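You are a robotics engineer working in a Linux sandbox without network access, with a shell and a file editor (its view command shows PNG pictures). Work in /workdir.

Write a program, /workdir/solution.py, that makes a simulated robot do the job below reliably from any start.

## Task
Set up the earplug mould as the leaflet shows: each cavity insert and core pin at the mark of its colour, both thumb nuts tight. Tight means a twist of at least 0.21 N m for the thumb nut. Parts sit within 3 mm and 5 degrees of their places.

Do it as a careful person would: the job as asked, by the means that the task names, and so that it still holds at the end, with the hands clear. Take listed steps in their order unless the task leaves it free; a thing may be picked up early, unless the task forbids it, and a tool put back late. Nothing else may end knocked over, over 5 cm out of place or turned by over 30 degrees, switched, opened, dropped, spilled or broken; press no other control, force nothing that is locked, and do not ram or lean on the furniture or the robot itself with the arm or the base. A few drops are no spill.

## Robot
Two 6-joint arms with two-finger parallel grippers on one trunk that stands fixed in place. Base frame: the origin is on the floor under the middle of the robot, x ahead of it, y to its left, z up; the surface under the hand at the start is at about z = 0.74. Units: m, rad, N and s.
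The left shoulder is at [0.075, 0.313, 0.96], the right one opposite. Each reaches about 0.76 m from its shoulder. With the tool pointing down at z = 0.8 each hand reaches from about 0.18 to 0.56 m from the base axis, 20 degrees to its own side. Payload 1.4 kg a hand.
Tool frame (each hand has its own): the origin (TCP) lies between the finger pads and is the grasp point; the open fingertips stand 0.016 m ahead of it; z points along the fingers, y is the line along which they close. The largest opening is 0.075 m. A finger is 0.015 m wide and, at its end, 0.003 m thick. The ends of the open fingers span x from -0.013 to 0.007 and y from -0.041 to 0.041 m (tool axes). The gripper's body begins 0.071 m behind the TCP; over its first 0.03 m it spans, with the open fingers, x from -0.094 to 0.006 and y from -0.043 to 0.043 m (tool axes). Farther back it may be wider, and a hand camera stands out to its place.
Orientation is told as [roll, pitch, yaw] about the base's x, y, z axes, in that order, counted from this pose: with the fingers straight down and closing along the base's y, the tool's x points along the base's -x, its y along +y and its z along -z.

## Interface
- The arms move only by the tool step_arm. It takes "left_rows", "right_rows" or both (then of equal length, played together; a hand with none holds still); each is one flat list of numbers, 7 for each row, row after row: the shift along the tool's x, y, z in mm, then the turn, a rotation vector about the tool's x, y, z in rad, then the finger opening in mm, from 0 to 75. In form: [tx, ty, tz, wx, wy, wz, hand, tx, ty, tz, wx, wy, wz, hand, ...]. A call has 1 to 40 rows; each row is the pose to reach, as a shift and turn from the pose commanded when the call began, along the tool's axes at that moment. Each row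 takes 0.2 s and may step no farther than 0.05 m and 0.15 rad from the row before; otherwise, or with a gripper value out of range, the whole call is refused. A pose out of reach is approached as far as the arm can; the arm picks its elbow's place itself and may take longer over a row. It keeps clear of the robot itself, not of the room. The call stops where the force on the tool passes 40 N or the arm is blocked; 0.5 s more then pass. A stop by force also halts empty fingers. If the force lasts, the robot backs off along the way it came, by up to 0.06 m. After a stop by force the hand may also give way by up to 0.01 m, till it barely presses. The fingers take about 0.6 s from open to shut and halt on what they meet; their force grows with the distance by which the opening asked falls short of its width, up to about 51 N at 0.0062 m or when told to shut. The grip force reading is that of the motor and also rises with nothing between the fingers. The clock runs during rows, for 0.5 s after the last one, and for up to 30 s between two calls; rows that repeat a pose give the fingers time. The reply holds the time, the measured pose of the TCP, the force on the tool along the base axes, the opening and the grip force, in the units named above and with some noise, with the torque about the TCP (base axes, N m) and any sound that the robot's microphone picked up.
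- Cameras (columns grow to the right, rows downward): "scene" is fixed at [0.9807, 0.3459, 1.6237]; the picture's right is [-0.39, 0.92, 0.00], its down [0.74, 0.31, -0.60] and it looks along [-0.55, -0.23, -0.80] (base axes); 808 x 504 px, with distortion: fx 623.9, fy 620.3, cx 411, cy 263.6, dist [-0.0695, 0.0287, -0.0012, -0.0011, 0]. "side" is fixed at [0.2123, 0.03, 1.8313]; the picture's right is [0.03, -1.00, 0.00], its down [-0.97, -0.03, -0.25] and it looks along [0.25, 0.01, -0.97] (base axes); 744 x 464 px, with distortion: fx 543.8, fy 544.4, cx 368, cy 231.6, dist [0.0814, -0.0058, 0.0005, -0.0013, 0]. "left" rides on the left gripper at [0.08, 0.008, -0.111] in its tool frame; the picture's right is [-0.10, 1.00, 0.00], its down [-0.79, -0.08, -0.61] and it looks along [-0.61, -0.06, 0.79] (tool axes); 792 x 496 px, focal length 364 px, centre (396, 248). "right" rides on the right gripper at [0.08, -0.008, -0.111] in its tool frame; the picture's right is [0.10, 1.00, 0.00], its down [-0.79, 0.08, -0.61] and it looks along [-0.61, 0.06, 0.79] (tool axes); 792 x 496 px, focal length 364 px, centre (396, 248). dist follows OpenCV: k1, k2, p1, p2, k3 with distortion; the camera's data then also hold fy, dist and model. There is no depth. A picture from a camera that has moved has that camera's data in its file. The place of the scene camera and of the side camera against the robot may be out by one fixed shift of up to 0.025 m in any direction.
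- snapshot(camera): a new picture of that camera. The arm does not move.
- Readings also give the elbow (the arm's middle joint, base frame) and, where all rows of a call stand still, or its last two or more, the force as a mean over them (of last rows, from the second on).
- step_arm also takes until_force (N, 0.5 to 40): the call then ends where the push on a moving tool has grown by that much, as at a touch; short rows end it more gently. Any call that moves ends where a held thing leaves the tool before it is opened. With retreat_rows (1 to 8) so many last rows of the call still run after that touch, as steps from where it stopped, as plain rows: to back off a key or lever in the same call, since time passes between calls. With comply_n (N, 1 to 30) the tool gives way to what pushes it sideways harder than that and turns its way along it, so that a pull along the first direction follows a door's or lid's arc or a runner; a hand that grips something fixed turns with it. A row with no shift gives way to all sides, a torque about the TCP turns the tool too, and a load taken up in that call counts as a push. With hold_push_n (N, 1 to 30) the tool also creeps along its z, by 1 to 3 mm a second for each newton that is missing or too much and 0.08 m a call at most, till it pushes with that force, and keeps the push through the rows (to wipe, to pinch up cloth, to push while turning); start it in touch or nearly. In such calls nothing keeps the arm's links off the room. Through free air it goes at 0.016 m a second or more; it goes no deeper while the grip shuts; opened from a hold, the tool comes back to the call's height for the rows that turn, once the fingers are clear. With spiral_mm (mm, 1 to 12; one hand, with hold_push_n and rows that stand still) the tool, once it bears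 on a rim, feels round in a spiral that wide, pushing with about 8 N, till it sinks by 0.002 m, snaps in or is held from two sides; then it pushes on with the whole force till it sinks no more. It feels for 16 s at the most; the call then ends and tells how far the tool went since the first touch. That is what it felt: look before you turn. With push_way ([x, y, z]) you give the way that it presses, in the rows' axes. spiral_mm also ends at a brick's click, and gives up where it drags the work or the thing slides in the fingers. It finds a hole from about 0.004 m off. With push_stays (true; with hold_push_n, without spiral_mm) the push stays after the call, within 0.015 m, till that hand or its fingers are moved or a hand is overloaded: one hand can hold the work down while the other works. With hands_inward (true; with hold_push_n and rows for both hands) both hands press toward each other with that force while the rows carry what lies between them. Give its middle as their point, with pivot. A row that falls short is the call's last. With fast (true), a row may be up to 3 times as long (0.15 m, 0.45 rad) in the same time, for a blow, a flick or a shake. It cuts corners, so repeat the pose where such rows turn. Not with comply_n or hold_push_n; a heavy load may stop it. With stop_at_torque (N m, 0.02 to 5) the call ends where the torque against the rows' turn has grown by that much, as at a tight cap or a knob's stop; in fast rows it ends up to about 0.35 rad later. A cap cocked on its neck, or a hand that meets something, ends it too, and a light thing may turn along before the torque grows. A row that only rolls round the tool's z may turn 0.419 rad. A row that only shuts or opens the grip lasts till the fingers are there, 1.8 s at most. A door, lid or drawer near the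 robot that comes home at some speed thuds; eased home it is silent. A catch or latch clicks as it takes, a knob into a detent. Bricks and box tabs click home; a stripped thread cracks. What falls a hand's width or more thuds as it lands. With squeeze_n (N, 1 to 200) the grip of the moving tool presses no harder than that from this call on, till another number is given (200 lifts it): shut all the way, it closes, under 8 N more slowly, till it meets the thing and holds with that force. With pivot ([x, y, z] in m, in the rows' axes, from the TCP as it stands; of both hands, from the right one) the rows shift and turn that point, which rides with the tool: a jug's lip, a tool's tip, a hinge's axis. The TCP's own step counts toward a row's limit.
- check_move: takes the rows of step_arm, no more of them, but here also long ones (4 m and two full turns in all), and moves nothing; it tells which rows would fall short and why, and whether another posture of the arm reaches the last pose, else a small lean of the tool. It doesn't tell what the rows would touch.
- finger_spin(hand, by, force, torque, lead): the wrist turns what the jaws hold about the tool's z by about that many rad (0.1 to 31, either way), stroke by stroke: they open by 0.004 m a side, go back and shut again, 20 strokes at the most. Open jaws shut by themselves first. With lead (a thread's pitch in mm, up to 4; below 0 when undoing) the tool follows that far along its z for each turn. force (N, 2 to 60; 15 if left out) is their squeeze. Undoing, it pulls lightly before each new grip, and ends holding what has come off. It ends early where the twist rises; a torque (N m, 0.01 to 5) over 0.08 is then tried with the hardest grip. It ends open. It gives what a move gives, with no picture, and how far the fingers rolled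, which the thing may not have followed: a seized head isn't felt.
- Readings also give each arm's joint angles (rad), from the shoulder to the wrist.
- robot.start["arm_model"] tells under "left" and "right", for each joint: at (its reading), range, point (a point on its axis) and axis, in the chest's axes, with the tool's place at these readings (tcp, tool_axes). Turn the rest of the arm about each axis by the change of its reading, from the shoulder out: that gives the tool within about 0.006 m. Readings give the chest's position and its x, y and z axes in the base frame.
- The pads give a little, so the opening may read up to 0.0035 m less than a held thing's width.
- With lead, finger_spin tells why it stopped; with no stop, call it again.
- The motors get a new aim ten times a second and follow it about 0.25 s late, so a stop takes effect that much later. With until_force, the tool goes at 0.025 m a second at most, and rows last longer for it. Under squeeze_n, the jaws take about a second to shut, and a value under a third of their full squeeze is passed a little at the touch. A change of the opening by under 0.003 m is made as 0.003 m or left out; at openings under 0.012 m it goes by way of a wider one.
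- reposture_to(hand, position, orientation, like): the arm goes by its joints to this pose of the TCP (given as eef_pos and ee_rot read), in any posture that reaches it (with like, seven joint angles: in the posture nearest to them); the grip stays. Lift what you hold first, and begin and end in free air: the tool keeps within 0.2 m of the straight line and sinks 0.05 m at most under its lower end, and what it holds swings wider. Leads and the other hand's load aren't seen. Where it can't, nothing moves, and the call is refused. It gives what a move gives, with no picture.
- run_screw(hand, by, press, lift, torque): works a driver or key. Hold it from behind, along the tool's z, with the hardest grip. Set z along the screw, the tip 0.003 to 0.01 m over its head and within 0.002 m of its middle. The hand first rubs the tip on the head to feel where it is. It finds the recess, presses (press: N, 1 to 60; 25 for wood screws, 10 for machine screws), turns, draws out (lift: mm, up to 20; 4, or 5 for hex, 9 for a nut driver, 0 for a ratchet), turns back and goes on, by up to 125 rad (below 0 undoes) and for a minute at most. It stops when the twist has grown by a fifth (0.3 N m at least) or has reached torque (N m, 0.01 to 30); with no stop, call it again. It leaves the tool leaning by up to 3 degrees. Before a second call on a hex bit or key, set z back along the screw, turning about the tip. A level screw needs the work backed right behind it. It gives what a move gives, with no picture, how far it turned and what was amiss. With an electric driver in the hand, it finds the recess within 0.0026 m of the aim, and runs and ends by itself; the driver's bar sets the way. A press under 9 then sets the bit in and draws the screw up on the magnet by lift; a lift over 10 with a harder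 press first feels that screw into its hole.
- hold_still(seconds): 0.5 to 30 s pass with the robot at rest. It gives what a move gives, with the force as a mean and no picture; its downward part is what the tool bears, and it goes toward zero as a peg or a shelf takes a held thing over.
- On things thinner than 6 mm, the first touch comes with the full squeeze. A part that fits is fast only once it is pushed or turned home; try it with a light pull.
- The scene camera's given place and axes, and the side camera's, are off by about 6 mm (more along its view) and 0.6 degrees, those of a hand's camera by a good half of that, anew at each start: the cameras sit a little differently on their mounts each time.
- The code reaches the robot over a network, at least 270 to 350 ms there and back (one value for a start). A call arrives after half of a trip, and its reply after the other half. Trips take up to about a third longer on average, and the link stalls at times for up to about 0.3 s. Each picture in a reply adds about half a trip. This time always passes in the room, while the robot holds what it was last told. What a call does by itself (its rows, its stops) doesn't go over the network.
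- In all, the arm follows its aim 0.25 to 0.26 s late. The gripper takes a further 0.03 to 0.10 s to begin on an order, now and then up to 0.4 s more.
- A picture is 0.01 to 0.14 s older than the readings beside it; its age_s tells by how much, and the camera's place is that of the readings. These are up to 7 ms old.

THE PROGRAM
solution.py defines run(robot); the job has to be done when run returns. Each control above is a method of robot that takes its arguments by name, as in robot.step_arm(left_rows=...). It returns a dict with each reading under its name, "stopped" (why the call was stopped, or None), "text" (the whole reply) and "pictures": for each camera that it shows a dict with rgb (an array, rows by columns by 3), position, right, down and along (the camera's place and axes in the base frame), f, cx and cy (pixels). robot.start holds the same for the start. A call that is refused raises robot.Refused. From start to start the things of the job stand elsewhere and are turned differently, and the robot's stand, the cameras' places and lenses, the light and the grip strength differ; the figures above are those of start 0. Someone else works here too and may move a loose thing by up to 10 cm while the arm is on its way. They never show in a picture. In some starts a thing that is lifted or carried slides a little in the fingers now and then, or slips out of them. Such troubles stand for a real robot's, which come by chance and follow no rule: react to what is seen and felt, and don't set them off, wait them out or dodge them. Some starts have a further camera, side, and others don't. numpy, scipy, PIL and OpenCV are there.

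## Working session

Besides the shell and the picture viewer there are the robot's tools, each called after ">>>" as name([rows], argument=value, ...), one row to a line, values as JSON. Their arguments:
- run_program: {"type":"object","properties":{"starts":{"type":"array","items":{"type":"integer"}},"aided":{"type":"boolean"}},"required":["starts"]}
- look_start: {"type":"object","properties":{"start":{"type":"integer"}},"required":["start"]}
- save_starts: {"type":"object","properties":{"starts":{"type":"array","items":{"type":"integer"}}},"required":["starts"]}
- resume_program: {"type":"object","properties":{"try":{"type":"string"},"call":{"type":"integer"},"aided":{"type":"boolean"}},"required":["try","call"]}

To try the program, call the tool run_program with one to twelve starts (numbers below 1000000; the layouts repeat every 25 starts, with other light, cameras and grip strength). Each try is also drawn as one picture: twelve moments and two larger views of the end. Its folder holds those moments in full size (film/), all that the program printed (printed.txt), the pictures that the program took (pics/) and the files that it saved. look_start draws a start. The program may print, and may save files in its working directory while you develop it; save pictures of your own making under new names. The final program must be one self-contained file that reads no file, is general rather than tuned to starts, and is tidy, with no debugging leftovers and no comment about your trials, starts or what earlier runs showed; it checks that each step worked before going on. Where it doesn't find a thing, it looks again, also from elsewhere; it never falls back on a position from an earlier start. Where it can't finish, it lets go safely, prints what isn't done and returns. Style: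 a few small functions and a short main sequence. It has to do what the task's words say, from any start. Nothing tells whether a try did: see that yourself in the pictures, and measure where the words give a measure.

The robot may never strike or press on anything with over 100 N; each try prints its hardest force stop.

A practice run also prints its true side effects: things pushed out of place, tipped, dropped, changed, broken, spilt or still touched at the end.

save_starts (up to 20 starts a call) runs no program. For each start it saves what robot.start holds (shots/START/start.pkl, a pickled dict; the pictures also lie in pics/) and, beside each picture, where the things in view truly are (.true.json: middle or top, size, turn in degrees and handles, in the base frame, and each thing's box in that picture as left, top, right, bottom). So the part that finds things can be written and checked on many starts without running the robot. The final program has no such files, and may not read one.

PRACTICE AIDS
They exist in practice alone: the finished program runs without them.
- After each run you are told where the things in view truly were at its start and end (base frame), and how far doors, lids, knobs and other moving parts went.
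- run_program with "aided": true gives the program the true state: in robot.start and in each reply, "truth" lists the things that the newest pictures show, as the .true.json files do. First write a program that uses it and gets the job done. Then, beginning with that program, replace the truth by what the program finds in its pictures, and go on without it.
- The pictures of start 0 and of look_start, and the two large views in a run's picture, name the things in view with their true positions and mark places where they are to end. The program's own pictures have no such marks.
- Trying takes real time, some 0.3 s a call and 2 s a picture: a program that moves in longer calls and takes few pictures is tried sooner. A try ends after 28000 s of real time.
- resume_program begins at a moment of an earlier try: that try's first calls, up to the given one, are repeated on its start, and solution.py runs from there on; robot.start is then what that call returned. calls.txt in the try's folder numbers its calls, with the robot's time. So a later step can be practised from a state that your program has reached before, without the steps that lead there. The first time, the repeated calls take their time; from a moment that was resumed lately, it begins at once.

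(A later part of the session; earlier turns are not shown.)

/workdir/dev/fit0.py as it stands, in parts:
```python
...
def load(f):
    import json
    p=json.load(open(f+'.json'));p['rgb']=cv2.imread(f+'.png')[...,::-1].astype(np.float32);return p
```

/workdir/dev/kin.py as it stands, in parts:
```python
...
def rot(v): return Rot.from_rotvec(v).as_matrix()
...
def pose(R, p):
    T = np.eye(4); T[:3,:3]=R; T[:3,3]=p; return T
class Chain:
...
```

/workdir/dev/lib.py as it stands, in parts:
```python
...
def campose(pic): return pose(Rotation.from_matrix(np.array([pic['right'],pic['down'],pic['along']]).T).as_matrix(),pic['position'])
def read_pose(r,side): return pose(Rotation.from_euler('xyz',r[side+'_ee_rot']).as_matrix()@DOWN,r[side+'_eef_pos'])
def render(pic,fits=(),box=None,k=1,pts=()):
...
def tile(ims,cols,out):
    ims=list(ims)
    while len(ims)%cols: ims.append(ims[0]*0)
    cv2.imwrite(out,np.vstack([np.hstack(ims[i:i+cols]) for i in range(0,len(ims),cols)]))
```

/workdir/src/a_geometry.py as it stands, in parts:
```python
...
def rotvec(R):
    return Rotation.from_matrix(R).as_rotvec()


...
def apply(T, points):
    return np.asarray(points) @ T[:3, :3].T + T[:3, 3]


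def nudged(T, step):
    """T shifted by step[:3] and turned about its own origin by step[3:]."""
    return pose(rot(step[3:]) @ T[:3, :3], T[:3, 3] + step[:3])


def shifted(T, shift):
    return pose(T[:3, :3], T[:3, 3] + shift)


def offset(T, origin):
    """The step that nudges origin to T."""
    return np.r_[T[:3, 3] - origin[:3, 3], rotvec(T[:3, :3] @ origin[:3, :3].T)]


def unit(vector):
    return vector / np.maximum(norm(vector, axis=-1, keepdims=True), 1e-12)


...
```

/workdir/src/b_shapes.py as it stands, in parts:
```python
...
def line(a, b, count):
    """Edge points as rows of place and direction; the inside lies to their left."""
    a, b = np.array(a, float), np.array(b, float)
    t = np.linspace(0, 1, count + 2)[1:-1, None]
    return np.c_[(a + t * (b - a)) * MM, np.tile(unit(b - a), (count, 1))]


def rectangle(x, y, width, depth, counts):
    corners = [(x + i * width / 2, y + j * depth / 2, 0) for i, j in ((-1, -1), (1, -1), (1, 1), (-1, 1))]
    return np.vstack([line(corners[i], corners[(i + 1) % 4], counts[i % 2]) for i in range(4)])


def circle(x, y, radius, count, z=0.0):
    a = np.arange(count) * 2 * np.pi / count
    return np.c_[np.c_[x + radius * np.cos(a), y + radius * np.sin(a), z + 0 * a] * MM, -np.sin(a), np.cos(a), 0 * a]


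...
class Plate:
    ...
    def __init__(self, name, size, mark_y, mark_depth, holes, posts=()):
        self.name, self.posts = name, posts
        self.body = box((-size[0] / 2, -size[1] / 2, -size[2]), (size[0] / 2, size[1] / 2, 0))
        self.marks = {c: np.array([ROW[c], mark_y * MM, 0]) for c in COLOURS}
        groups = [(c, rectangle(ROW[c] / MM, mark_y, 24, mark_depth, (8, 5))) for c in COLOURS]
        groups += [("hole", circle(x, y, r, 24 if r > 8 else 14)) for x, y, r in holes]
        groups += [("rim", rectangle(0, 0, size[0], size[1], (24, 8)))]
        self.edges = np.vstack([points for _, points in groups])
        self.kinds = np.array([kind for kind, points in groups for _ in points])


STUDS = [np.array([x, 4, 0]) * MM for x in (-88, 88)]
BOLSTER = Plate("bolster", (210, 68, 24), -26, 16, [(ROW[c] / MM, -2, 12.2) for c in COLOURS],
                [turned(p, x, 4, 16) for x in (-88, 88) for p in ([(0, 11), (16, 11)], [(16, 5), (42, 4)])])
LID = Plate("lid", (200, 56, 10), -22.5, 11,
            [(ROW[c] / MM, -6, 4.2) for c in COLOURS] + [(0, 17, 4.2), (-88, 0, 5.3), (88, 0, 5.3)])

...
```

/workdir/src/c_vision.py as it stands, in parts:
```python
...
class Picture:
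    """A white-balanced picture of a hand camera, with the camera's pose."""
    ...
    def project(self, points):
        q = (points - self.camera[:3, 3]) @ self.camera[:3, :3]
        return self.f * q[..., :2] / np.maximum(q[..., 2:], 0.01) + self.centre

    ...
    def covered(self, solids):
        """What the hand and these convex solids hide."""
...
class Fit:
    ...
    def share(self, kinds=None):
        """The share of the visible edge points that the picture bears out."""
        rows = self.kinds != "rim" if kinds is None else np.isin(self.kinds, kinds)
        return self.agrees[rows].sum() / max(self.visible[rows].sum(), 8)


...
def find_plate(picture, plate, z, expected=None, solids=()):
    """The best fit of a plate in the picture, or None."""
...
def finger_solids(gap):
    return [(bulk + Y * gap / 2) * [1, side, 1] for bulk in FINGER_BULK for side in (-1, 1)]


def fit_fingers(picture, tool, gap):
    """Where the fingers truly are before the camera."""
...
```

View /workdir/view/a.png

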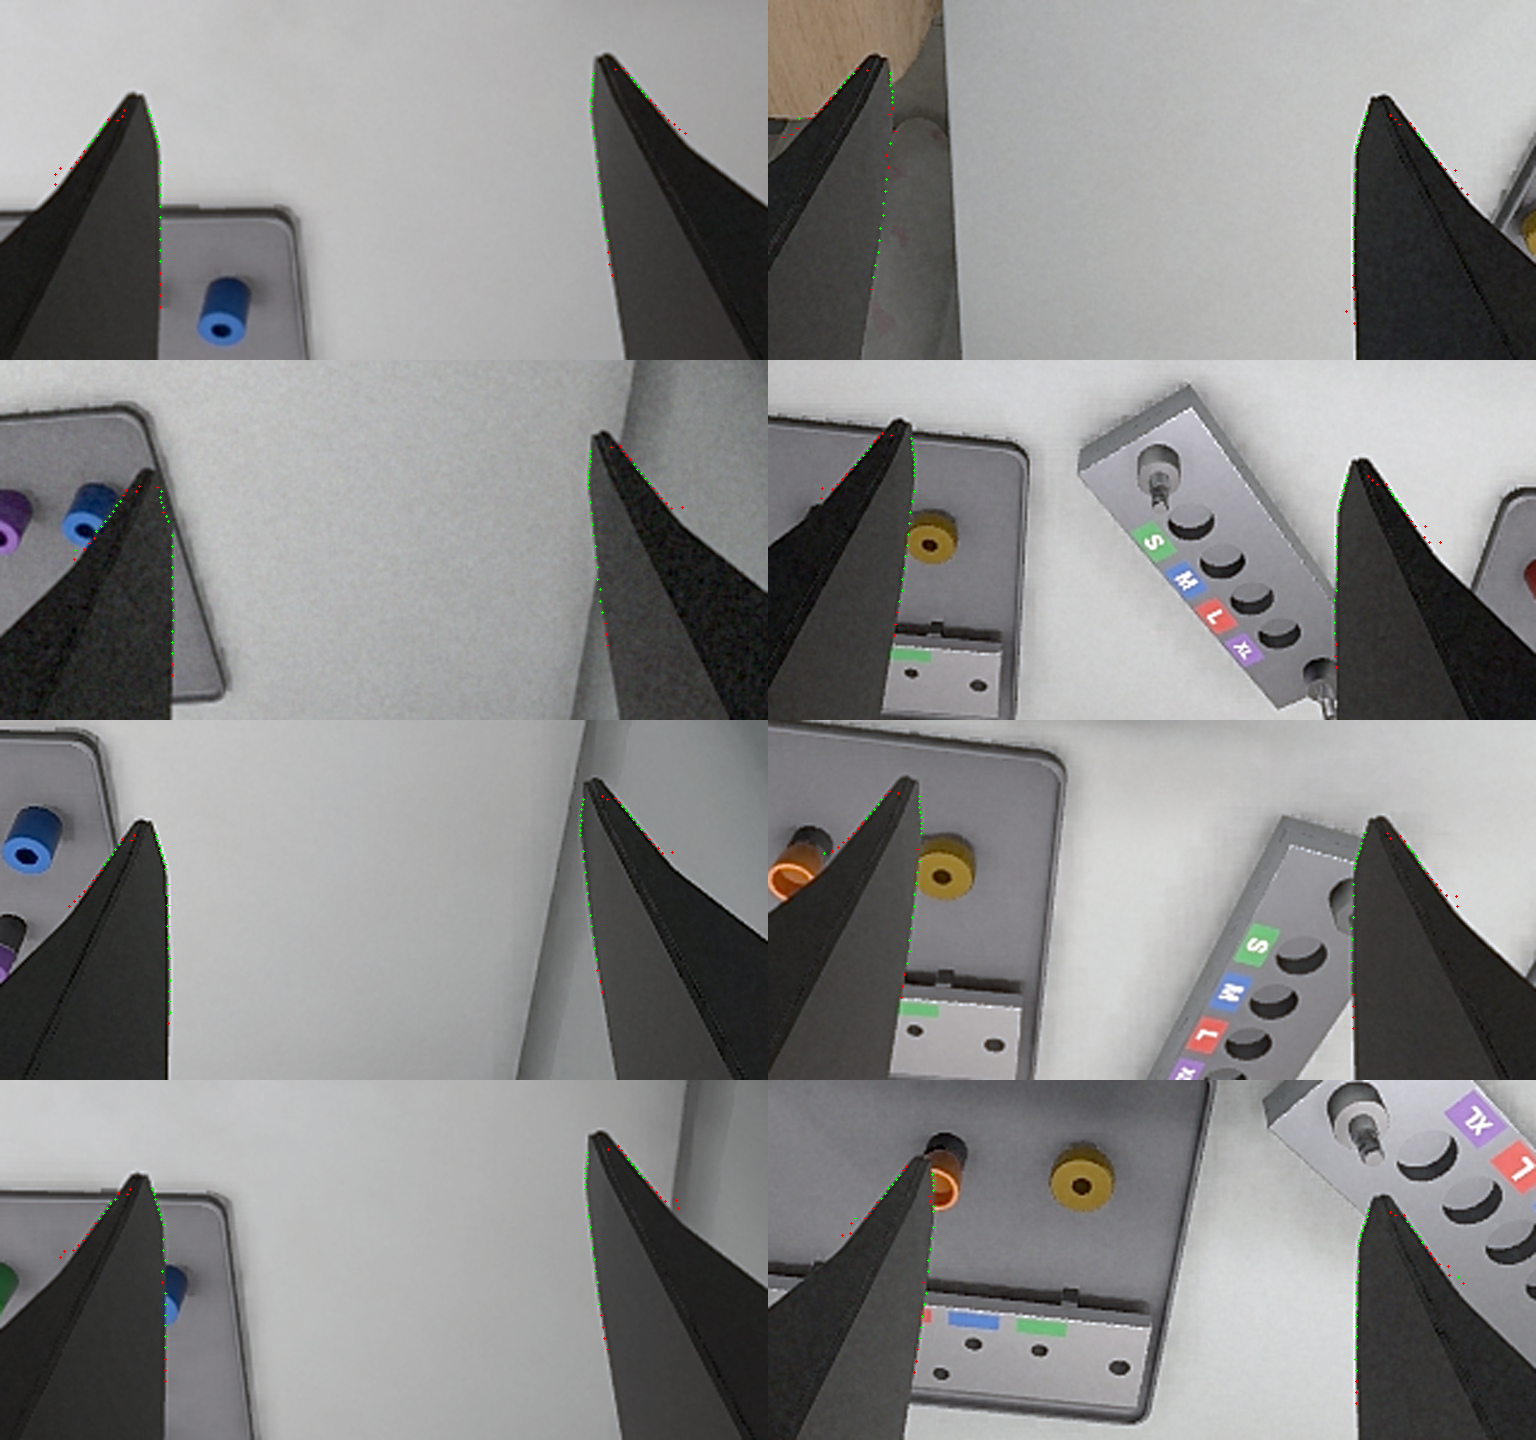

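```bash
cd /workdir/dev; cat > fing2.py <<'E'
import lib
from lib import *
from scipy.optimize import least_squares
pics=[]
for s in range(25):
    st=pickle.load(open(f'/workdir/shots/{s}/start.pkl','rb'))
    for side in('left','right'):
        d=st['pictures'][side];M=inv(read_pose(st,side))@campose(d);M[:3,3]=[.0803,.008 if side=='left' else -.008,-.1103]
        pics.append(Picture(d,M))
def outline(p): return [((p[0],0,-5),(p[1],0,p[2]),14),((p[1],0,p[2]),(3.5,0,p[3]),8),((5,p[4],16),(8,p[5],-12),16)]
p=np.array([-26,-6,16,16,2.3,5.3])
for it in range(4):
    lib.FINGER_OUTLINE[:]=outline(p)
    fits=[fit_fingers(x,np.eye(4),.075) for x in pics]
    good=[(x,f) for x,f in zip(pics,fits) if f.share()>.6]
    def res(v):
        o=np.vstack([line(*e) for e in outline(v[:6])])+np.r_[Y*.0375,0,0,0];b=np.vstack([o,o*[1,-1,1,1,-1,1]]);r=[]
        for i,(x,f) in enumerate(good):
            P=b[:,:3]+v[6+3*i:9+3*i]*MM;u=x.project(P);n=unit(x.project(P+1e-4*b[:,3:])-u)[:,::-1]*[-1,1]
            r.append(((f.seen-u)*n).sum(1))
        return np.concatenate(r+[v[6:].reshape(-1,3).mean(0)*30])
    r=least_squares(res,np.r_[p,np.concatenate([f.T[:3,3]*1000 for x,f in good])],loss='soft_l1',f_scale=.3,max_nfev=15);p=r.x[:6]
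    print(len(good),p,np.median(np.abs(r.fun)),r.x[6:].reshape(-1,3).std(0),np.median([f.share() for f in fits]))
print(np.array([f.share() for f in fits]).round(1))
log=pickle.load(open('/workdir/runs/007_start3/log.pkl','rb'))
for i in range(1,40):
    if log[i][0]=='snapshot' and i%3==0:
        M=inv(read_pose(log[i-1][2],'left'))@campose(log[i][2]['pictures']['left']);print(M[:3,3]*1000,np.degrees(rotvec(M[:3,:3])))
E
python3 fing2.py
```

```text
50 [-22.493  -5.483  15.595  15.661   3.416   5.948] 0.18425579813306292 [2.477 2.088 3.059] 0.881578947368421
50 [-22.539  -5.182  15.553  15.707   3.581   6.1  ] 0.17033568861403553 [2.475 2.091 3.069] 0.9736842105263158
50 [-22.489  -5.166  15.551  15.712   3.609   6.127] 0.17197812683145045 [2.474 2.092 3.067] 0.9736842105263158
50 [-22.498  -5.162  15.549  15.715   3.607   6.127] 0.17333583714876794 [2.474 2.091 3.069] 0.9736842105263158
[1.  0.7 0.9 1.  1.  0.9 1.  1.  1.  0.9 1.  0.9 1.  1.  1.  1.  0.9 0.9 1.  0.9 1.  1.  0.9 1.  1.  0.9 0.9 1.  1.  1.  1.  1.  1.  1.  1.  1.  1.  0.9 1.  0.8 1.  1.
 1.  0.9 1.  0.9 1.  1.  1.  0.9]
[  81.532    9.758 -109.963] [-28.369 -31.461  91.777]
[  80.881    9.649 -110.122] [-28.39  -31.358  91.739]
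[  81.101    9.726 -109.673] [-28.302 -31.314  91.779]
[  79.79     8.714 -109.329] [-28.425 -31.285  91.773]
```

```bash
cd /workdir; sed -i 's/^FINGER_OUTLINE = .*/FINGER_OUTLINE = [((-22.5, 0, -5), (-5.2, 0, 15.6), 14), ((-5.2, 0, 15.6), (3.5, 0, 15.7), 8),\n                  ((5, 3.6, 16), (8, 6.1, -12), 16)]/; s/^FINGER_BULK = .*/FINGER_BULK = [np.array([(-5, 0, 16), (4, 0, 16), (5, 3.6, 16), (8, 6.1, -12), (8, 0, -12), (-28, 0, -12)]) * MM,/; s/^               np.array(\[(7, 8, -10).*/               np.array([(8, 6.1, -12), (8, 0, -12), (-28, 0, -12), (-60, 0, -60), (13, 0, -60), (13, 32, -60)]) * MM]/' src/b_shapes.py
cd dev; cat > cal0.py <<'E'
from lib import *
from kin import Chain
data=[];ims=[]
for s in (3,7,20):
    log=pickle.load(open(f'/workdir/runs/007_start{s}/log.pkl','rb'));st=log[0][2]
    b=[t for t in st['truth'] if t['name']=='mould bolster'][0]
    B=pose(rot(b['yaw']*DEG*Z),[*b['centre'][:2],.764])
    for side in('left','right'):
        rows=[];t0=time.time();n=0
        for i in range(1,len(log)):
            if log[i][0]=='snapshot' and log[i][1]['camera']==side:
                d=log[i][2]['pictures'][side];C=campose(d);T=read_pose(log[i-1][2],side)
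                pic=Picture(d,C);pic.hidden=pic.covered([apply(T,x) for x in finger_solids(.075)]);n+=1
                f=find_plate(pic,BOLSTER,.764)
                if f is None: ims.append(render(pic)[::2,::2]);continue
                rows.append(dict(q=np.array(log[i-1][2][side+'_joint angles'])[[0,1,3,4,5,6]],T=T,C=C,rel=inv(C)@f.T,fit=f.T,H=f.sharpness,share=f.share(),n=f.agrees.sum(),i=i,qprev=None))
        print(s,side,len(rows),n,'t',round((time.time()-t0)/n,2),'share',np.percentile([r['share'] for r in rows],[0,10,50]),'n',np.percentile([r['n'] for r in rows],[0,50]))
        Ms=np.array([offset(inv(r['T'])@r['C'],inv(rows[0]['T'])@rows[0]['C']) for r in rows]);print('   M spread',Ms.std(0)*1000)
        data.append(dict(s=s,side=side,rows=rows,B=B,chain=Chain(st,side)))
pickle.dump(data,open('cal.pkl','wb'))
if ims: tile(ims[:12],4,'/workdir/view/a.png')
E
python3 cal0.py
```

```text
3 left 30 30 t 0.08 share [0.81  0.824 0.895] n [167.  229.5]
   M spread [0.81  0.792 0.275 0.892 0.754 0.675]
3 right 30 30 t 0.08 share [0.79  0.824 0.892] n [184.  219.5]
   M spread [0.393 0.52  0.259 1.018 1.148 0.984]
7 left 28 30 t 0.09 share [0.765 0.842 0.915] n [146.  221.5]
   M spread [0.516 0.351 0.296 0.664 0.736 0.648]
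7 right 29 30 t 0.08 share [0.73  0.77  0.895] n [192. 220.]
   M spread [0.367 0.347 0.246 0.747 0.752 0.925]
20 left 30 30 t 0.08 share [0.725 0.769 0.852] n [153. 219.]
   M spread [0.409 0.972 0.362 1.767 1.602 2.061]
20 right 30 30 t 0.09 share [0.765 0.846 0.903] n [162. 230.]
   M spread [0.425 0.616 0.239 0.802 0.957 0.881]
```

```bash
cd /workdir/dev; cat > cal1.py <<'E'
from lib import *
from scipy.optimize import least_squares
data=pickle.load(open('cal.pkl','rb'))
def grav(c,q):
    T,J,pt=c.fk(q,True);ax=J[3:].T
    # rough point masses
    ms=[(1,(pt[1]+pt[2])/2,1.2),(2,(pt[2]+pt[3])/2,1.0),(3,pt[4],.45),(4,pt[5],.4),(5,apply(T,[-.044,0,-.09]),.6)]
    return np.array([sum(m*9.81*np.cross(p-pt[j],-Z)@ax[j] for k,p,m in ms if k>=j) for j in range(6)])
for d in data:
    rows=d['rows'];c=d['chain']
    A=np.vstack([np.c_[r['T'][:3,:3],np.eye(3)] for r in rows]);y=np.concatenate([r['C'][:3,3]-r['T'][:3,3] for r in rows])
    x=np.linalg.lstsq(A,y,rcond=None)[0];print(d['s'],d['side'],'mount',x[:3]*1000,'world',x[3:]*1000,'res',(A@x-y).std()*1000)
    M=pose(Rotation.from_matrix([r['T'][:3,:3].T@r['C'][:3,:3] for r in rows]).mean().as_matrix(),x[:3])
    for r in rows:
        r['q2']=c.ik(shifted(r['C'],-x[3:])@inv(M),r['q'])[0]; r['g']=grav(c,r['q2'])
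    for name in('none','offsets','flex'):
        def res(v,raw=False):
            o=[]
            for r in rows:
                dq=v[:6]*(name!='none')+v[6:12]*r['g']*(name=='flex')
                C=c.fk(r['q2']+dq)@nudged(M,v[12:18])
                e=offset(nudged(d['B'],np.r_[v[18:20],0,0,0,v[20]]),C@r['rel'])
                o.append(e if raw else np.linalg.cholesky(inv(inv(r['H'])+np.diag([.0003]*3+[.001]*3)**2)).T@e)
            if raw: return np.array(o)
            return np.concatenate(o+[v[:6]/.04,v[6:12]/.02,v[12:15]/.004,v[15:18]/.007,v[18:20]/.001,v[20:]/.006])
        r=least_squares(res,np.zeros(21),x_scale=.01,loss='soft_l1');e=res(r.x,True)
        print('  ',name,'rms mm/deg',(np.sqrt((e**2).mean(0))*np.r_[[1000]*3,[57.3]*3]).round(2),'' if name=='none' else ('off',(r.x[:6]*1000).round().tolist(),'flex',(r.x[6:12]*1000).round(1).tolist(),'M',(r.x[12:18]*1000).round(1).tolist()))
    d['e']=e
print(np.array([r['g'] for r in rows[:5]]))
print(np.c_[data[0]['e']*np.r_[[1000]*3,[57.3]*3],[np.sqrt(np.diag(inv(r['H'])))*np.r_[[1000]*3,[57.3]*3] for r in data[0]['rows']]].round(1))
E
python3 cal1.py
```

```text
3 left mount [  80.537    7.92  -110.924] world [ 1.682  0.312 -1.064] res 0.15677600586284018
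   none rms mm/deg [3.05 5.27 4.47 1.9  1.31 0.34] 
   offsets rms mm/deg [1.47 2.18 1.41 0.39 0.54 0.34] ('off', [-13.0, -6.0, 28.0, 37.0, -3.0, -13.0], 'flex', [-0.0, 0.0, -0.0, -0.0, 0.0, 0.0], 'M', [1.7, -0.2, -0.7, 1.3, -6.6, 0.5])
   flex rms mm/deg [1.08 2.14 1.39 0.32 0.63 0.33] ('off', [-11.0, -45.0, 74.0, 40.0, -6.0, -13.0], 'flex', [0.0, 2.1, -9.0, 36.0, 41.0, -0.3], 'M', [1.8, -0.3, 7.5, -0.9, -7.4, 0.5])
3 right mount [  80.602   -7.906 -110.506] world [-0.612 -0.783  0.381] res 0.20509645907060053
   none rms mm/deg [1.37 1.39 1.75 0.8  0.65 0.22] 
   offsets rms mm/deg [0.93 0.99 1.   0.74 1.06 0.19] ('off', [-7.0, 10.0, 1.0, -6.0, -11.0, -29.0], 'flex', [0.0, 0.0, -0.0, -0.0, -0.0, -0.0], 'M', [3.8, -1.3, -3.1, 3.7, -0.9, -0.3])
   flex rms mm/deg [0.85 0.93 0.96 0.73 0.93 0.19] ('off', [-6.0, -18.0, 20.0, -12.0, -10.0, -28.0], 'flex', [-0.0, 1.4, -1.5, 10.9, 5.1, 0.1], 'M', [3.5, -1.5, -0.2, 4.3, 1.4, -0.2])
7 left mount [  80.498    7.831 -110.744] world [-0.718 -0.892 -0.662] res 0.1812368238028831
   none rms mm/deg [170.99  10.52   5.     0.57   1.57   7.21] 
   offsets rms mm/deg [170.99   9.03   3.71   0.46   1.49   7.21] ('off', [-9.0, 18.0, -2.0, -26.0, -4.0, 85.0], 'flex', [-0.0, -0.0, -0.0, 0.0, 0.0, 0.0], 'M', [-0.5, -0.1, -3.7, 2.4, 0.9, -1.1])
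   flex rms mm/deg [170.84   9.39   3.2    0.5    1.29   7.21] ('off', [-9.0, -8.0, 17.0, -29.0, -6.0, 83.0], 'flex', [0.0, 1.2, -2.0, 13.0, 17.3, -0.1], 'M', [0.2, -0.4, 0.6, 0.5, -1.5, -1.0])
7 right mount [  80.389   -7.885 -110.807] world [0.051 0.8   0.088] res 0.18315459502799
   none rms mm/deg [2.17 2.9  1.84 0.66 0.48 0.26] 
   offsets rms mm/deg [1.12 1.34 1.26 0.42 1.24 0.24] ('off', [-6.0, 8.0, 6.0, 14.0, -9.0, -33.0], 'flex', [-0.0, 0.0, 0.0, -0.0, -0.0, -0.0], 'M', [1.6, -0.9, -3.1, 0.5, -7.5, -0.5])
   flex rms mm/deg [0.9  1.14 1.38 0.34 1.07 0.24] ('off', [-4.0, -41.0, 29.0, 10.0, -9.0, -34.0], 'flex', [-0.0, 2.5, -1.1, 18.5, 33.2, -0.0], 'M', [1.6, -0.8, 2.2, 0.2, -7.6, -0.5])
20 left mount [  80.564    7.982 -110.697] world [ 1.523 -0.923 -0.992] res 0.2679937177762692
   none rms mm/deg [2.39 3.62 2.59 1.52 1.16 0.22] 
   offsets rms mm/deg [1.51 1.45 1.23 0.3  0.3  0.18] ('off', [-3.0, 3.0, 16.0, 28.0, 23.0, -70.0], 'flex', [-0.0, 0.0, -0.0, 0.0, 0.0, 0.0], 'M', [0.8, -1.7, 2.0, 6.9, -2.0, 1.7])
   flex rms mm/deg [1.26 1.15 1.07 0.33 0.24 0.17] ('off', [-2.0, -15.0, 12.0, 36.0, 24.0, -69.0], 'flex', [0.0, 0.9, -0.9, 18.8, 29.2, -0.1], 'M', [1.4, -1.6, 8.2, 5.3, -5.1, 1.7])
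20 right mount [  80.398   -7.903 -111.025] world [-1.107 -0.04  -0.198] res 0.19621595566802058
   none rms mm/deg [3.91 5.25 5.25 2.4  1.53 0.56] 
   offsets rms mm/deg [3.58 1.76 2.68 0.52 0.62 0.45] ('off', [3.0, 18.0, -4.0, 42.0, 21.0, -8.0], 'flex', [0.0, -0.0, -0.0, 0.0, 0.0, 0.0], 'M', [-1.2, 5.1, -1.0, -0.1, -5.1, -1.5])
   flex rms mm/deg [3.67 1.83 2.85 0.63 0.56 0.49] ('off', [4.0, -0.0, -38.0, 54.0, 21.0, -6.0], 'flex', [-0.0, 1.0, 4.8, 9.2, 28.5, -0.0], 'M', [-0.9, 5.0, 4.9, -0.6, -7.4, -1.4])
[[ 0.     6.758  5.143  0.32  -0.013 -0.   ]
 [ 0.     8.756  5.116  0.305 -0.019 -0.   ]
 [ 0.    10.484  5.468  0.649  0.164 -0.   ]
 [ 0.     9.394  5.345  0.548  0.105 -0.   ]
 [ 0.     7.661  5.441  0.676 -0.154 -0.   ]]
[[ 1.2  0.2  1.2 -0.3  0.5  0.1  0.5  0.9  0.8  0.3  0.3  0.3]
 [ 0.1  0.  -0.5  0.5 -0.1  0.2  0.4  0.3  0.6  0.4  0.4  0.3]
 [-0.1 -0.5 -0.1  0.4 -0.5 -0.1  0.1  0.4  0.3  0.2  0.2  0.1]
 [-1.1  0.3 -0.5  0.2 -0.5  0.2  0.1  0.2  0.3  0.3  0.3  0.1]
 [ 0.1  7.2  5.4 -0.1 -1.1  1.1  0.3  1.9  1.2  0.3  0.3  0.3]
 [ 0.1  2.8  0.5  0.4 -0.4  0.2  0.1  0.7  0.7  0.3  0.3  0.1]
 [ 1.9  3.7 -1.   0.2 -0.5  0.3  0.2  0.7  0.4  0.2  0.2  0.2]
 [-1.1 -3.4  1.6 -0.2 -0.2 -0.2  0.2  0.5  0.6  0.3  0.2  0.2]
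 [-1.2 -2.2 -0.9  0.  -0.1 -0.   0.2  0.5  0.6  0.3  0.2  0.2]
 [ 1.1 -0.3  1.6 -0.1 -0.3  0.2  0.2  0.5  0.6  0.3  0.3  0.2]
 [-2.2  2.7  2.  -0.2 -1.   0.6  0.6  1.3  0.8  0.3  0.3  0.4]
 [ 0.3 -0.1  0.1  0.1 -0.1  0.2  0.2  0.2  0.3  0.3  0.3  0.2]
 [ 0.5 -0.5 -0.3 -0.2 -0.6  0.2  0.4  0.2  0.3  0.2  0.2  0.2]
 [ 0.5  0.6 -1.   0.2 -0.8  0.5  0.5  0.3  0.4  0.3  0.3  0.3]
 [ 0.1 -0.4  0.5 -0.2 -0.5 -0.1  0.1  0.7  0.6  0.3  0.2  0.2]
 [ 1.3  0.6  1.2 -0.  -0.1  0.3  0.1  0.2  0.3  0.2  0.3  0.2]
 [-1.5 -0.5 -1.2  0.2  0.2  0.1  0.1  0.2  0.3  0.2  0.3  0.2]
 [ 1.7  0.5  1.3 -0.1 -0.1  0.3  0.1  0.2  0.3  0.2  0.3  0.2]
 [ 1.4  0.2 -1.3  0.1 -0.3  0.3  0.3  0.3  0.3  0.2  0.2  0.3]
 [ 0.4 -1.  -0.1 -0.4 -1.1  0.2  0.2  0.2  0.2  0.2  0.2  0.2]
 [-1.1  0.2  0.3  0.3 -1.   0.   0.5  0.1  0.5  0.2  0.3  0.2]
 [-0.8  0.3  0.5  0.1 -0.5 -0.2  0.1  0.6  0.5  0.2  0.2  0.1]
 [-1.  -4.2 -0.2 -0.5 -0.6 -0.2  0.3  0.6  0.5  0.3  0.2  0.2]
 [ 0.3  0.6 -0.2  0.3 -0.3  0.2  0.3  0.1  0.6  0.4  0.5  0.2]
 [-2.2 -1.4 -1.8  0.4 -0.2 -0.   0.3  0.1  0.6  0.4  0.5  0.2]
 [ 0.2 -0.1  0.3  0.2 -0.3  0.2  0.3  0.1  0.6  0.4  0.5  0.2]
 [ 0.8  1.3 -0.3  0.3 -0.4  0.4  0.1  0.1  0.2  0.2  0.3  0.1]
 [-0.8 -0.1 -2.   0.6 -0.8  0.2  0.4  0.1  0.4  0.2  0.3  0.2]
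 [ 1.   4.  -1.1  0.6 -1.5  0.6  0.4  0.2  0.5  0.3  0.3  0.2]
 [ 0.1  0.1  0.4  0.6 -0.9  0.1  0.1  0.5  0.6  0.3  0.3  0.1]]
```

```bash
cd /workdir/dev; cat > geo1.py <<'E'
from lib import *
from scipy.optimize import least_squares
from scipy.sparse import lil_matrix
def collect(plate,z,runs,maxd,every=2):
    out=[]
    for run in runs:
        log=pickle.load(open(run+'/log.pkl','rb'))
        for i in range(1,len(log)):
            if log[i][0]=='snapshot':
                side=log[i][1]['camera'];d=log[i][2]['pictures'][side];T=read_pose(log[i-1][2],side)
                pic=Picture(d,campose(d));pic.hidden=pic.covered([apply(T,x) for x in finger_solids(.075)])
                f=find_plate(pic,plate,z)
                if f and norm(f.T[:3,3]-pic.camera[:3,3])<maxd: out.append((inv(pic.camera)@f.T,f.seen,f.visible))
    return out
def adjust(views,model,p0):
    keys=list(p0);n=len(keys)
    def res(v):
        p=dict(zip(keys,v[:n]));E=model(p);r=[]
        for i,(T,seen,vis) in enumerate(views):
            U=nudged(T,v[n+6*i:n+6*i+6]*MM)
            pr=lambda P:(lambda Q:Q[:,:2]/Q[:,2:]*p.get('f',364.2)+[p.get('cx',395.5),p.get('cy',247.5)])(apply(U,P))
            u=pr(E[:,:3]);nn=unit(pr(E[:,:3]+1e-4*E[:,3:])-u)[:,::-1]*[-1,1]
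            r.append(((seen-u)*nn).sum(1)*vis)
        return np.concatenate(r)
    m=len(views[0][1]);S=lil_matrix((m*len(views),n+6*len(views)));S[:,:n]=1
    for i in range(len(views)): S[i*m:(i+1)*m,n+6*i:n+6*i+6]=1
    r=least_squares(res,np.r_[list(p0.values()),np.zeros(6*len(views))],jac_sparsity=S,loss='cauchy',f_scale=.3,x_scale='jac',max_nfev=40,diff_step=None)
    print(len(views),np.median(np.abs(r.fun[r.fun!=0])).round(3),{k:round(float(x),2) for k,x in zip(keys,r.x)})
runs=[f'/workdir/runs/007_start{s}' for s in (3,7,20)]+['/workdir/runs/003_start0']
def up(E,z): E=E.copy();E[:,2]+=z*MM;return E
if __name__=='__main__':
    V=collect(BOLSTER,.764,runs,.27)[::2]
    def model(p): return np.vstack([up(rectangle(ROW[c]/MM,p['ly'],p['lw'],p['lh'],(8,5)),p['lz']) for c in COLOURS]+[circle(ROW[c]/MM,p['py'],p['pr'],24) for c in COLOURS]+[up(rectangle(0,0,p['W'],p['D'],(24,8)),p['rz'])])
    p=dict(ly=-26,lw=24,lh=16,lz=0,py=-2,pr=12.2,W=210,D=68,rz=0)
    adjust(V,model,p);adjust(V,model,{**p,'f':364.2,'cx':395.5,'cy':247.5})
    V=collect(LID,.766,runs,.42)
    def model(p): return np.vstack([up(rectangle(ROW[c]/MM,p['ly'],p['lw'],p['lh'],(8,5)),p['lz']) for c in COLOURS]+[circle(ROW[c]/MM,p['py'],p['pr'],14) for c in COLOURS]+[circle(0,p['ny'],p['nr'],14),circle(-p['sx'],p['sy'],p['sr'],14),circle(p['sx'],p['sy'],p['sr'],14)]+[rectangle(0,0,p['W'],p['D'],(24,8))])
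    adjust(V,model,dict(ly=-22.5,lw=24,lh=11,lz=0,py=-6,pr=4.2,ny=17,nr=4.2,sx=88,sy=0,sr=5.3,W=200,D=56))
E
time python3 geo1.py
```

```text
18 0.119 {'ly': -25.78, 'lw': 23.92, 'lh': 15.33, 'lz': 0.22, 'py': -2.05, 'pr': 12.24, 'W': 209.74, 'D': 67.93, 'rz': -0.16}
18 0.119 {'ly': -25.78, 'lw': 23.92, 'lh': 15.34, 'lz': 0.22, 'py': -2.04, 'pr': 12.24, 'W': 209.73, 'D': 67.95, 'rz': -0.15, 'f': 364.18, 'cx': 395.49, 'cy': 247.46}
55 0.26 {'ly': -22.69, 'lw': 23.95, 'lh': 10.1, 'lz': 0.5, 'py': -5.97, 'pr': 4.06, 'ny': 17.1, 'nr': 4.03, 'sx': 87.97, 'sy': 0.04, 'sr': 5.16, 'W': 200.07, 'D': 55.95}
real	0m46.931s
user	0m51.226s
sys	0m0.936s
```

```bash
cd /workdir; sed -i 's/(210, 68, 24), -26, 16, \[(ROW\[c\] \/ MM, -2, 12.2)/(210, 68, 24), -25.8, 15.4, [(ROW[c] \/ MM, -2, 12.25)/; s/(200, 56, 10), -22.5, 11,/(200, 56, 10), -22.7, 10.2,/; s/-6, 4.2) for c in COLOURS\] + \[(0, 17, 4.2), (-88, 0, 5.3), (88, 0, 5.3)\]/-6, 4.15) for c in COLOURS] + [(0, 17, 4.1), (-88, 0, 5.25), (88, 0, 5.25)]/; s/mark_depth, (8, 5))) for c in COLOURS\]/mark_depth, (8, 5), 0.25)) for c in COLOURS]/; s/^def rectangle(x, y, width, depth, counts):/def rectangle(x, y, width, depth, counts, z=0.0):/; s/y + j \* depth \/ 2, 0) for/y + j * depth \/ 2, z) for/' src/b_shapes.py
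cd dev; python3 - <<'E'
import re
s=open('cal0.py').read()
s=s.replace("if f is None: ims","if f is not None and norm(f.T[:3,3]-B[:3,3])>.1: f=None\n                if f is None: ims")
s=s.replace("qprev=None","qs=[np.array(l[2][side+'_joint angles'])[[0,1,3,4,5,6]] for l in log[:i] if l[0]!='snapshot'][-4:]")
open('cal0.py','w').write(s)
E
python3 cal0.py >/dev/null; cat > cal2.py <<'E'
from lib import *
from scipy.optimize import least_squares
data=pickle.load(open('cal.pkl','rb'))
exec(open('cal1.py').read().split('for d in data')[0].split("'rb'))")[1])
U=np.r_[[1000]*3,[57.3]*3]
for d in data:
    rows=d['rows'];c=d['chain']
    A=np.vstack([np.c_[r['T'][:3,:3],np.eye(3)] for r in rows]);y=np.concatenate([r['C'][:3,3]-r['T'][:3,3] for r in rows])
    x=np.linalg.lstsq(A,y,rcond=None)[0]
    M=pose(Rotation.from_matrix([r['T'][:3,:3].T@r['C'][:3,:3] for r in rows]).mean().as_matrix(),x[:3])
    print(d['s'],d['side'],'fk(q)-read',np.mean([offset(c.fk(r['q']),r['T']) for r in rows],0)*U,np.std([offset(c.fk(r['q']),r['T']) for r in rows],0)*U)
    for r in rows:
        r['q2']=c.ik(shifted(r['C'],-x[3:])@inv(M),r['q'])[0]; r['g']=grav(c,r['q2'])
        s=np.zeros(6)
        for a,b in zip(r['qs'],r['qs'][1:]): s=np.clip(s+(b-a)/.004,-1,1)
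        r['s']=s
    for name in('o','ob','obf','obfg'):
        def res(v,raw=False):
            o=[]
            for r in rows:
                dq=v[:6]+v[6:12]*r['g']*('f' in name)+v[21:27]*r['s']*('b' in name)+v[27:33]*np.tanh(r['g']/.05)*('g' in name)
                C=c.fk(r['q2']+dq)@nudged(M,v[12:18])
                e=offset(nudged(d['B'],np.r_[v[18:20],0,0,0,v[20]]),C@r['rel'])
                o.append(e if raw else np.linalg.cholesky(inv(inv(r['H'])+np.diag([.0003]*3+[.001]*3)**2)).T@e)
            if raw: return np.array(o)
            return np.concatenate(o+[v[:6]/.04,v[6:12]/.02,v[12:15]/.004,v[15:18]/.007,v[18:20]/.001,v[20:21]/.006,v[21:]/.01])
        r=least_squares(res,np.zeros(33),x_scale=.01,loss='soft_l1');e=res(r.x,True);v=(r.x*1000).round(1)
        print('  ',name,round(r.cost),(np.sqrt((e**2).mean(0))*U).round(2),*(('off',v[:6].round(),'b',v[21:27],'M',v[12:18]) if name=='ob' else ('f',v[7:11],'g',v[30:32]) if name=='obfg' else ()))
E
python3 cal2.py
```

```text
3 left fk(q)-read [ 0.138  0.06   0.004 -0.012 -0.006  0.012] [0.237 0.286 0.244 0.05  0.057 0.062]
   o 331 [1.42 2.16 1.38 0.45 0.42 0.34]
   ob 223 [0.88 1.63 1.21 0.48 0.46 0.36] off [-11.   1.  22.  41.  -4.  -9.] b [-3.7 -1.3 -1.3 -0.4 -2.4 -0.5] M [ 2.4 -0.  -1.5  0.3 -7.9  0.3]
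   obf 193 [0.61 1.64 1.2  0.39 0.49 0.31]
   obfg 192 [0.64 1.62 1.19 0.39 0.47 0.31] f [ 1.3 -5.4 24.9 48.3] g [ 1.9 -1.4]
3 right fk(q)-read [-0.067  0.223 -0.072  0.009  0.004  0.006] [0.23  0.273 0.251 0.047 0.052 0.07 ]
   o 240 [1.25 1.35 1.32 0.66 0.75 0.19]
   ob 161 [1.05 1.05 1.26 0.66 0.72 0.11] off [ -6.  11.   2.  -9. -10. -27.] b [-3.  -0.6 -0.5 -1.  -2.2 -1.4] M [ 3.3 -1.3 -3.4  4.2 -0.3 -0.3]
   obf 135 [1.03 0.97 1.19 0.68 0.65 0.11]
   obfg 128 [1.04 0.95 1.19 0.68 0.67 0.11] f [ 1.2 -0.4  5.8 -5.7] g [2.2 2.4]
7 left fk(q)-read [ 0.001 -0.033  0.093  0.016 -0.009  0.009] [0.291 0.273 0.242 0.053 0.058 0.056]
   o 229 [1.13 1.7  1.63 0.41 0.89 0.21]
   ob 146 [0.94 1.57 1.51 0.44 0.8  0.12] off [ -2.  13.   2. -30.  -4.  84.] b [-3.3 -0.7 -0.7  0.  -2.1 -0.4] M [ 1.9 -0.6 -2.3 -1.4 -5.1 -0.8]
   obf 124 [1.02 1.75 1.49 0.49 0.66 0.18]
   obfg 124 [1.01 1.76 1.5  0.49 0.67 0.18] f [ 1.3 -3.3 16.8 33.2] g [-1.3  1. ]
7 right fk(q)-read [ 0.039  0.038  0.073 -0.009 -0.007 -0.005] [0.231 0.25  0.279 0.047 0.043 0.048]
   o 330 [1.3  1.64 1.66 0.54 1.03 0.26]
   ob 244 [0.77 1.17 1.51 0.41 1.21 0.26] off [ -7.  15.   0.  15.  -8. -31.] b [-3.  -0.3 -0.5 -1.6 -1.8 -1.1] M [ 0.1 -1.3 -5.1 -1.2 -3.8 -0.3]
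   obf 209 [0.62 1.34 1.53 0.38 0.98 0.25]
   obfg 206 [0.65 1.42 1.5  0.38 1.01 0.24] f [ 1.7 -3.8 16.3  8. ] g [-0.2  2. ]
20 left fk(q)-read [ 0.05  -0.149 -0.113  0.006 -0.007 -0.009] [0.219 0.33  0.37  0.06  0.058 0.057]
   o 240 [1.81 1.59 1.91 0.43 0.55 0.26]
   ob 172 [1.88 1.22 1.9  0.41 0.54 0.27] off [  1.   9.   8.  31.  23. -66.] b [-2.9 -1.7 -0.8 -0.6 -1.  -1.2] M [ 1.1 -1.9  0.8  4.4 -0.2  1.8]
   obf 151 [1.8  0.96 1.79 0.45 0.44 0.24]
   obfg 150 [1.82 0.91 1.81 0.44 0.44 0.24] f [ 1.1 -3.3 16.  32.6] g [ 1.8 -2. ]
20 right fk(q)-read [ 0.092 -0.117 -0.044 -0.006  0.011  0.016] [0.277 0.289 0.289 0.042 0.063 0.065]
   o 288 [2.8  1.53 2.12 0.43 0.49 0.37]
   ob 186 [2.69 1.16 2.14 0.44 0.49 0.28] off [ 2. 24. -8. 40. 22. -6.] b [-3.4 -1.8 -0.4  0.9 -1.2  0.1] M [-1.   5.  -2.1 -0.4 -5.1 -1.4]
   obf 173 [2.71 1.04 2.13 0.47 0.44 0.29]
   obfg 169 [2.7  1.09 2.15 0.48 0.43 0.29] f [0.1 3.2 3.9 2.3] g [6.6 0.7]
```

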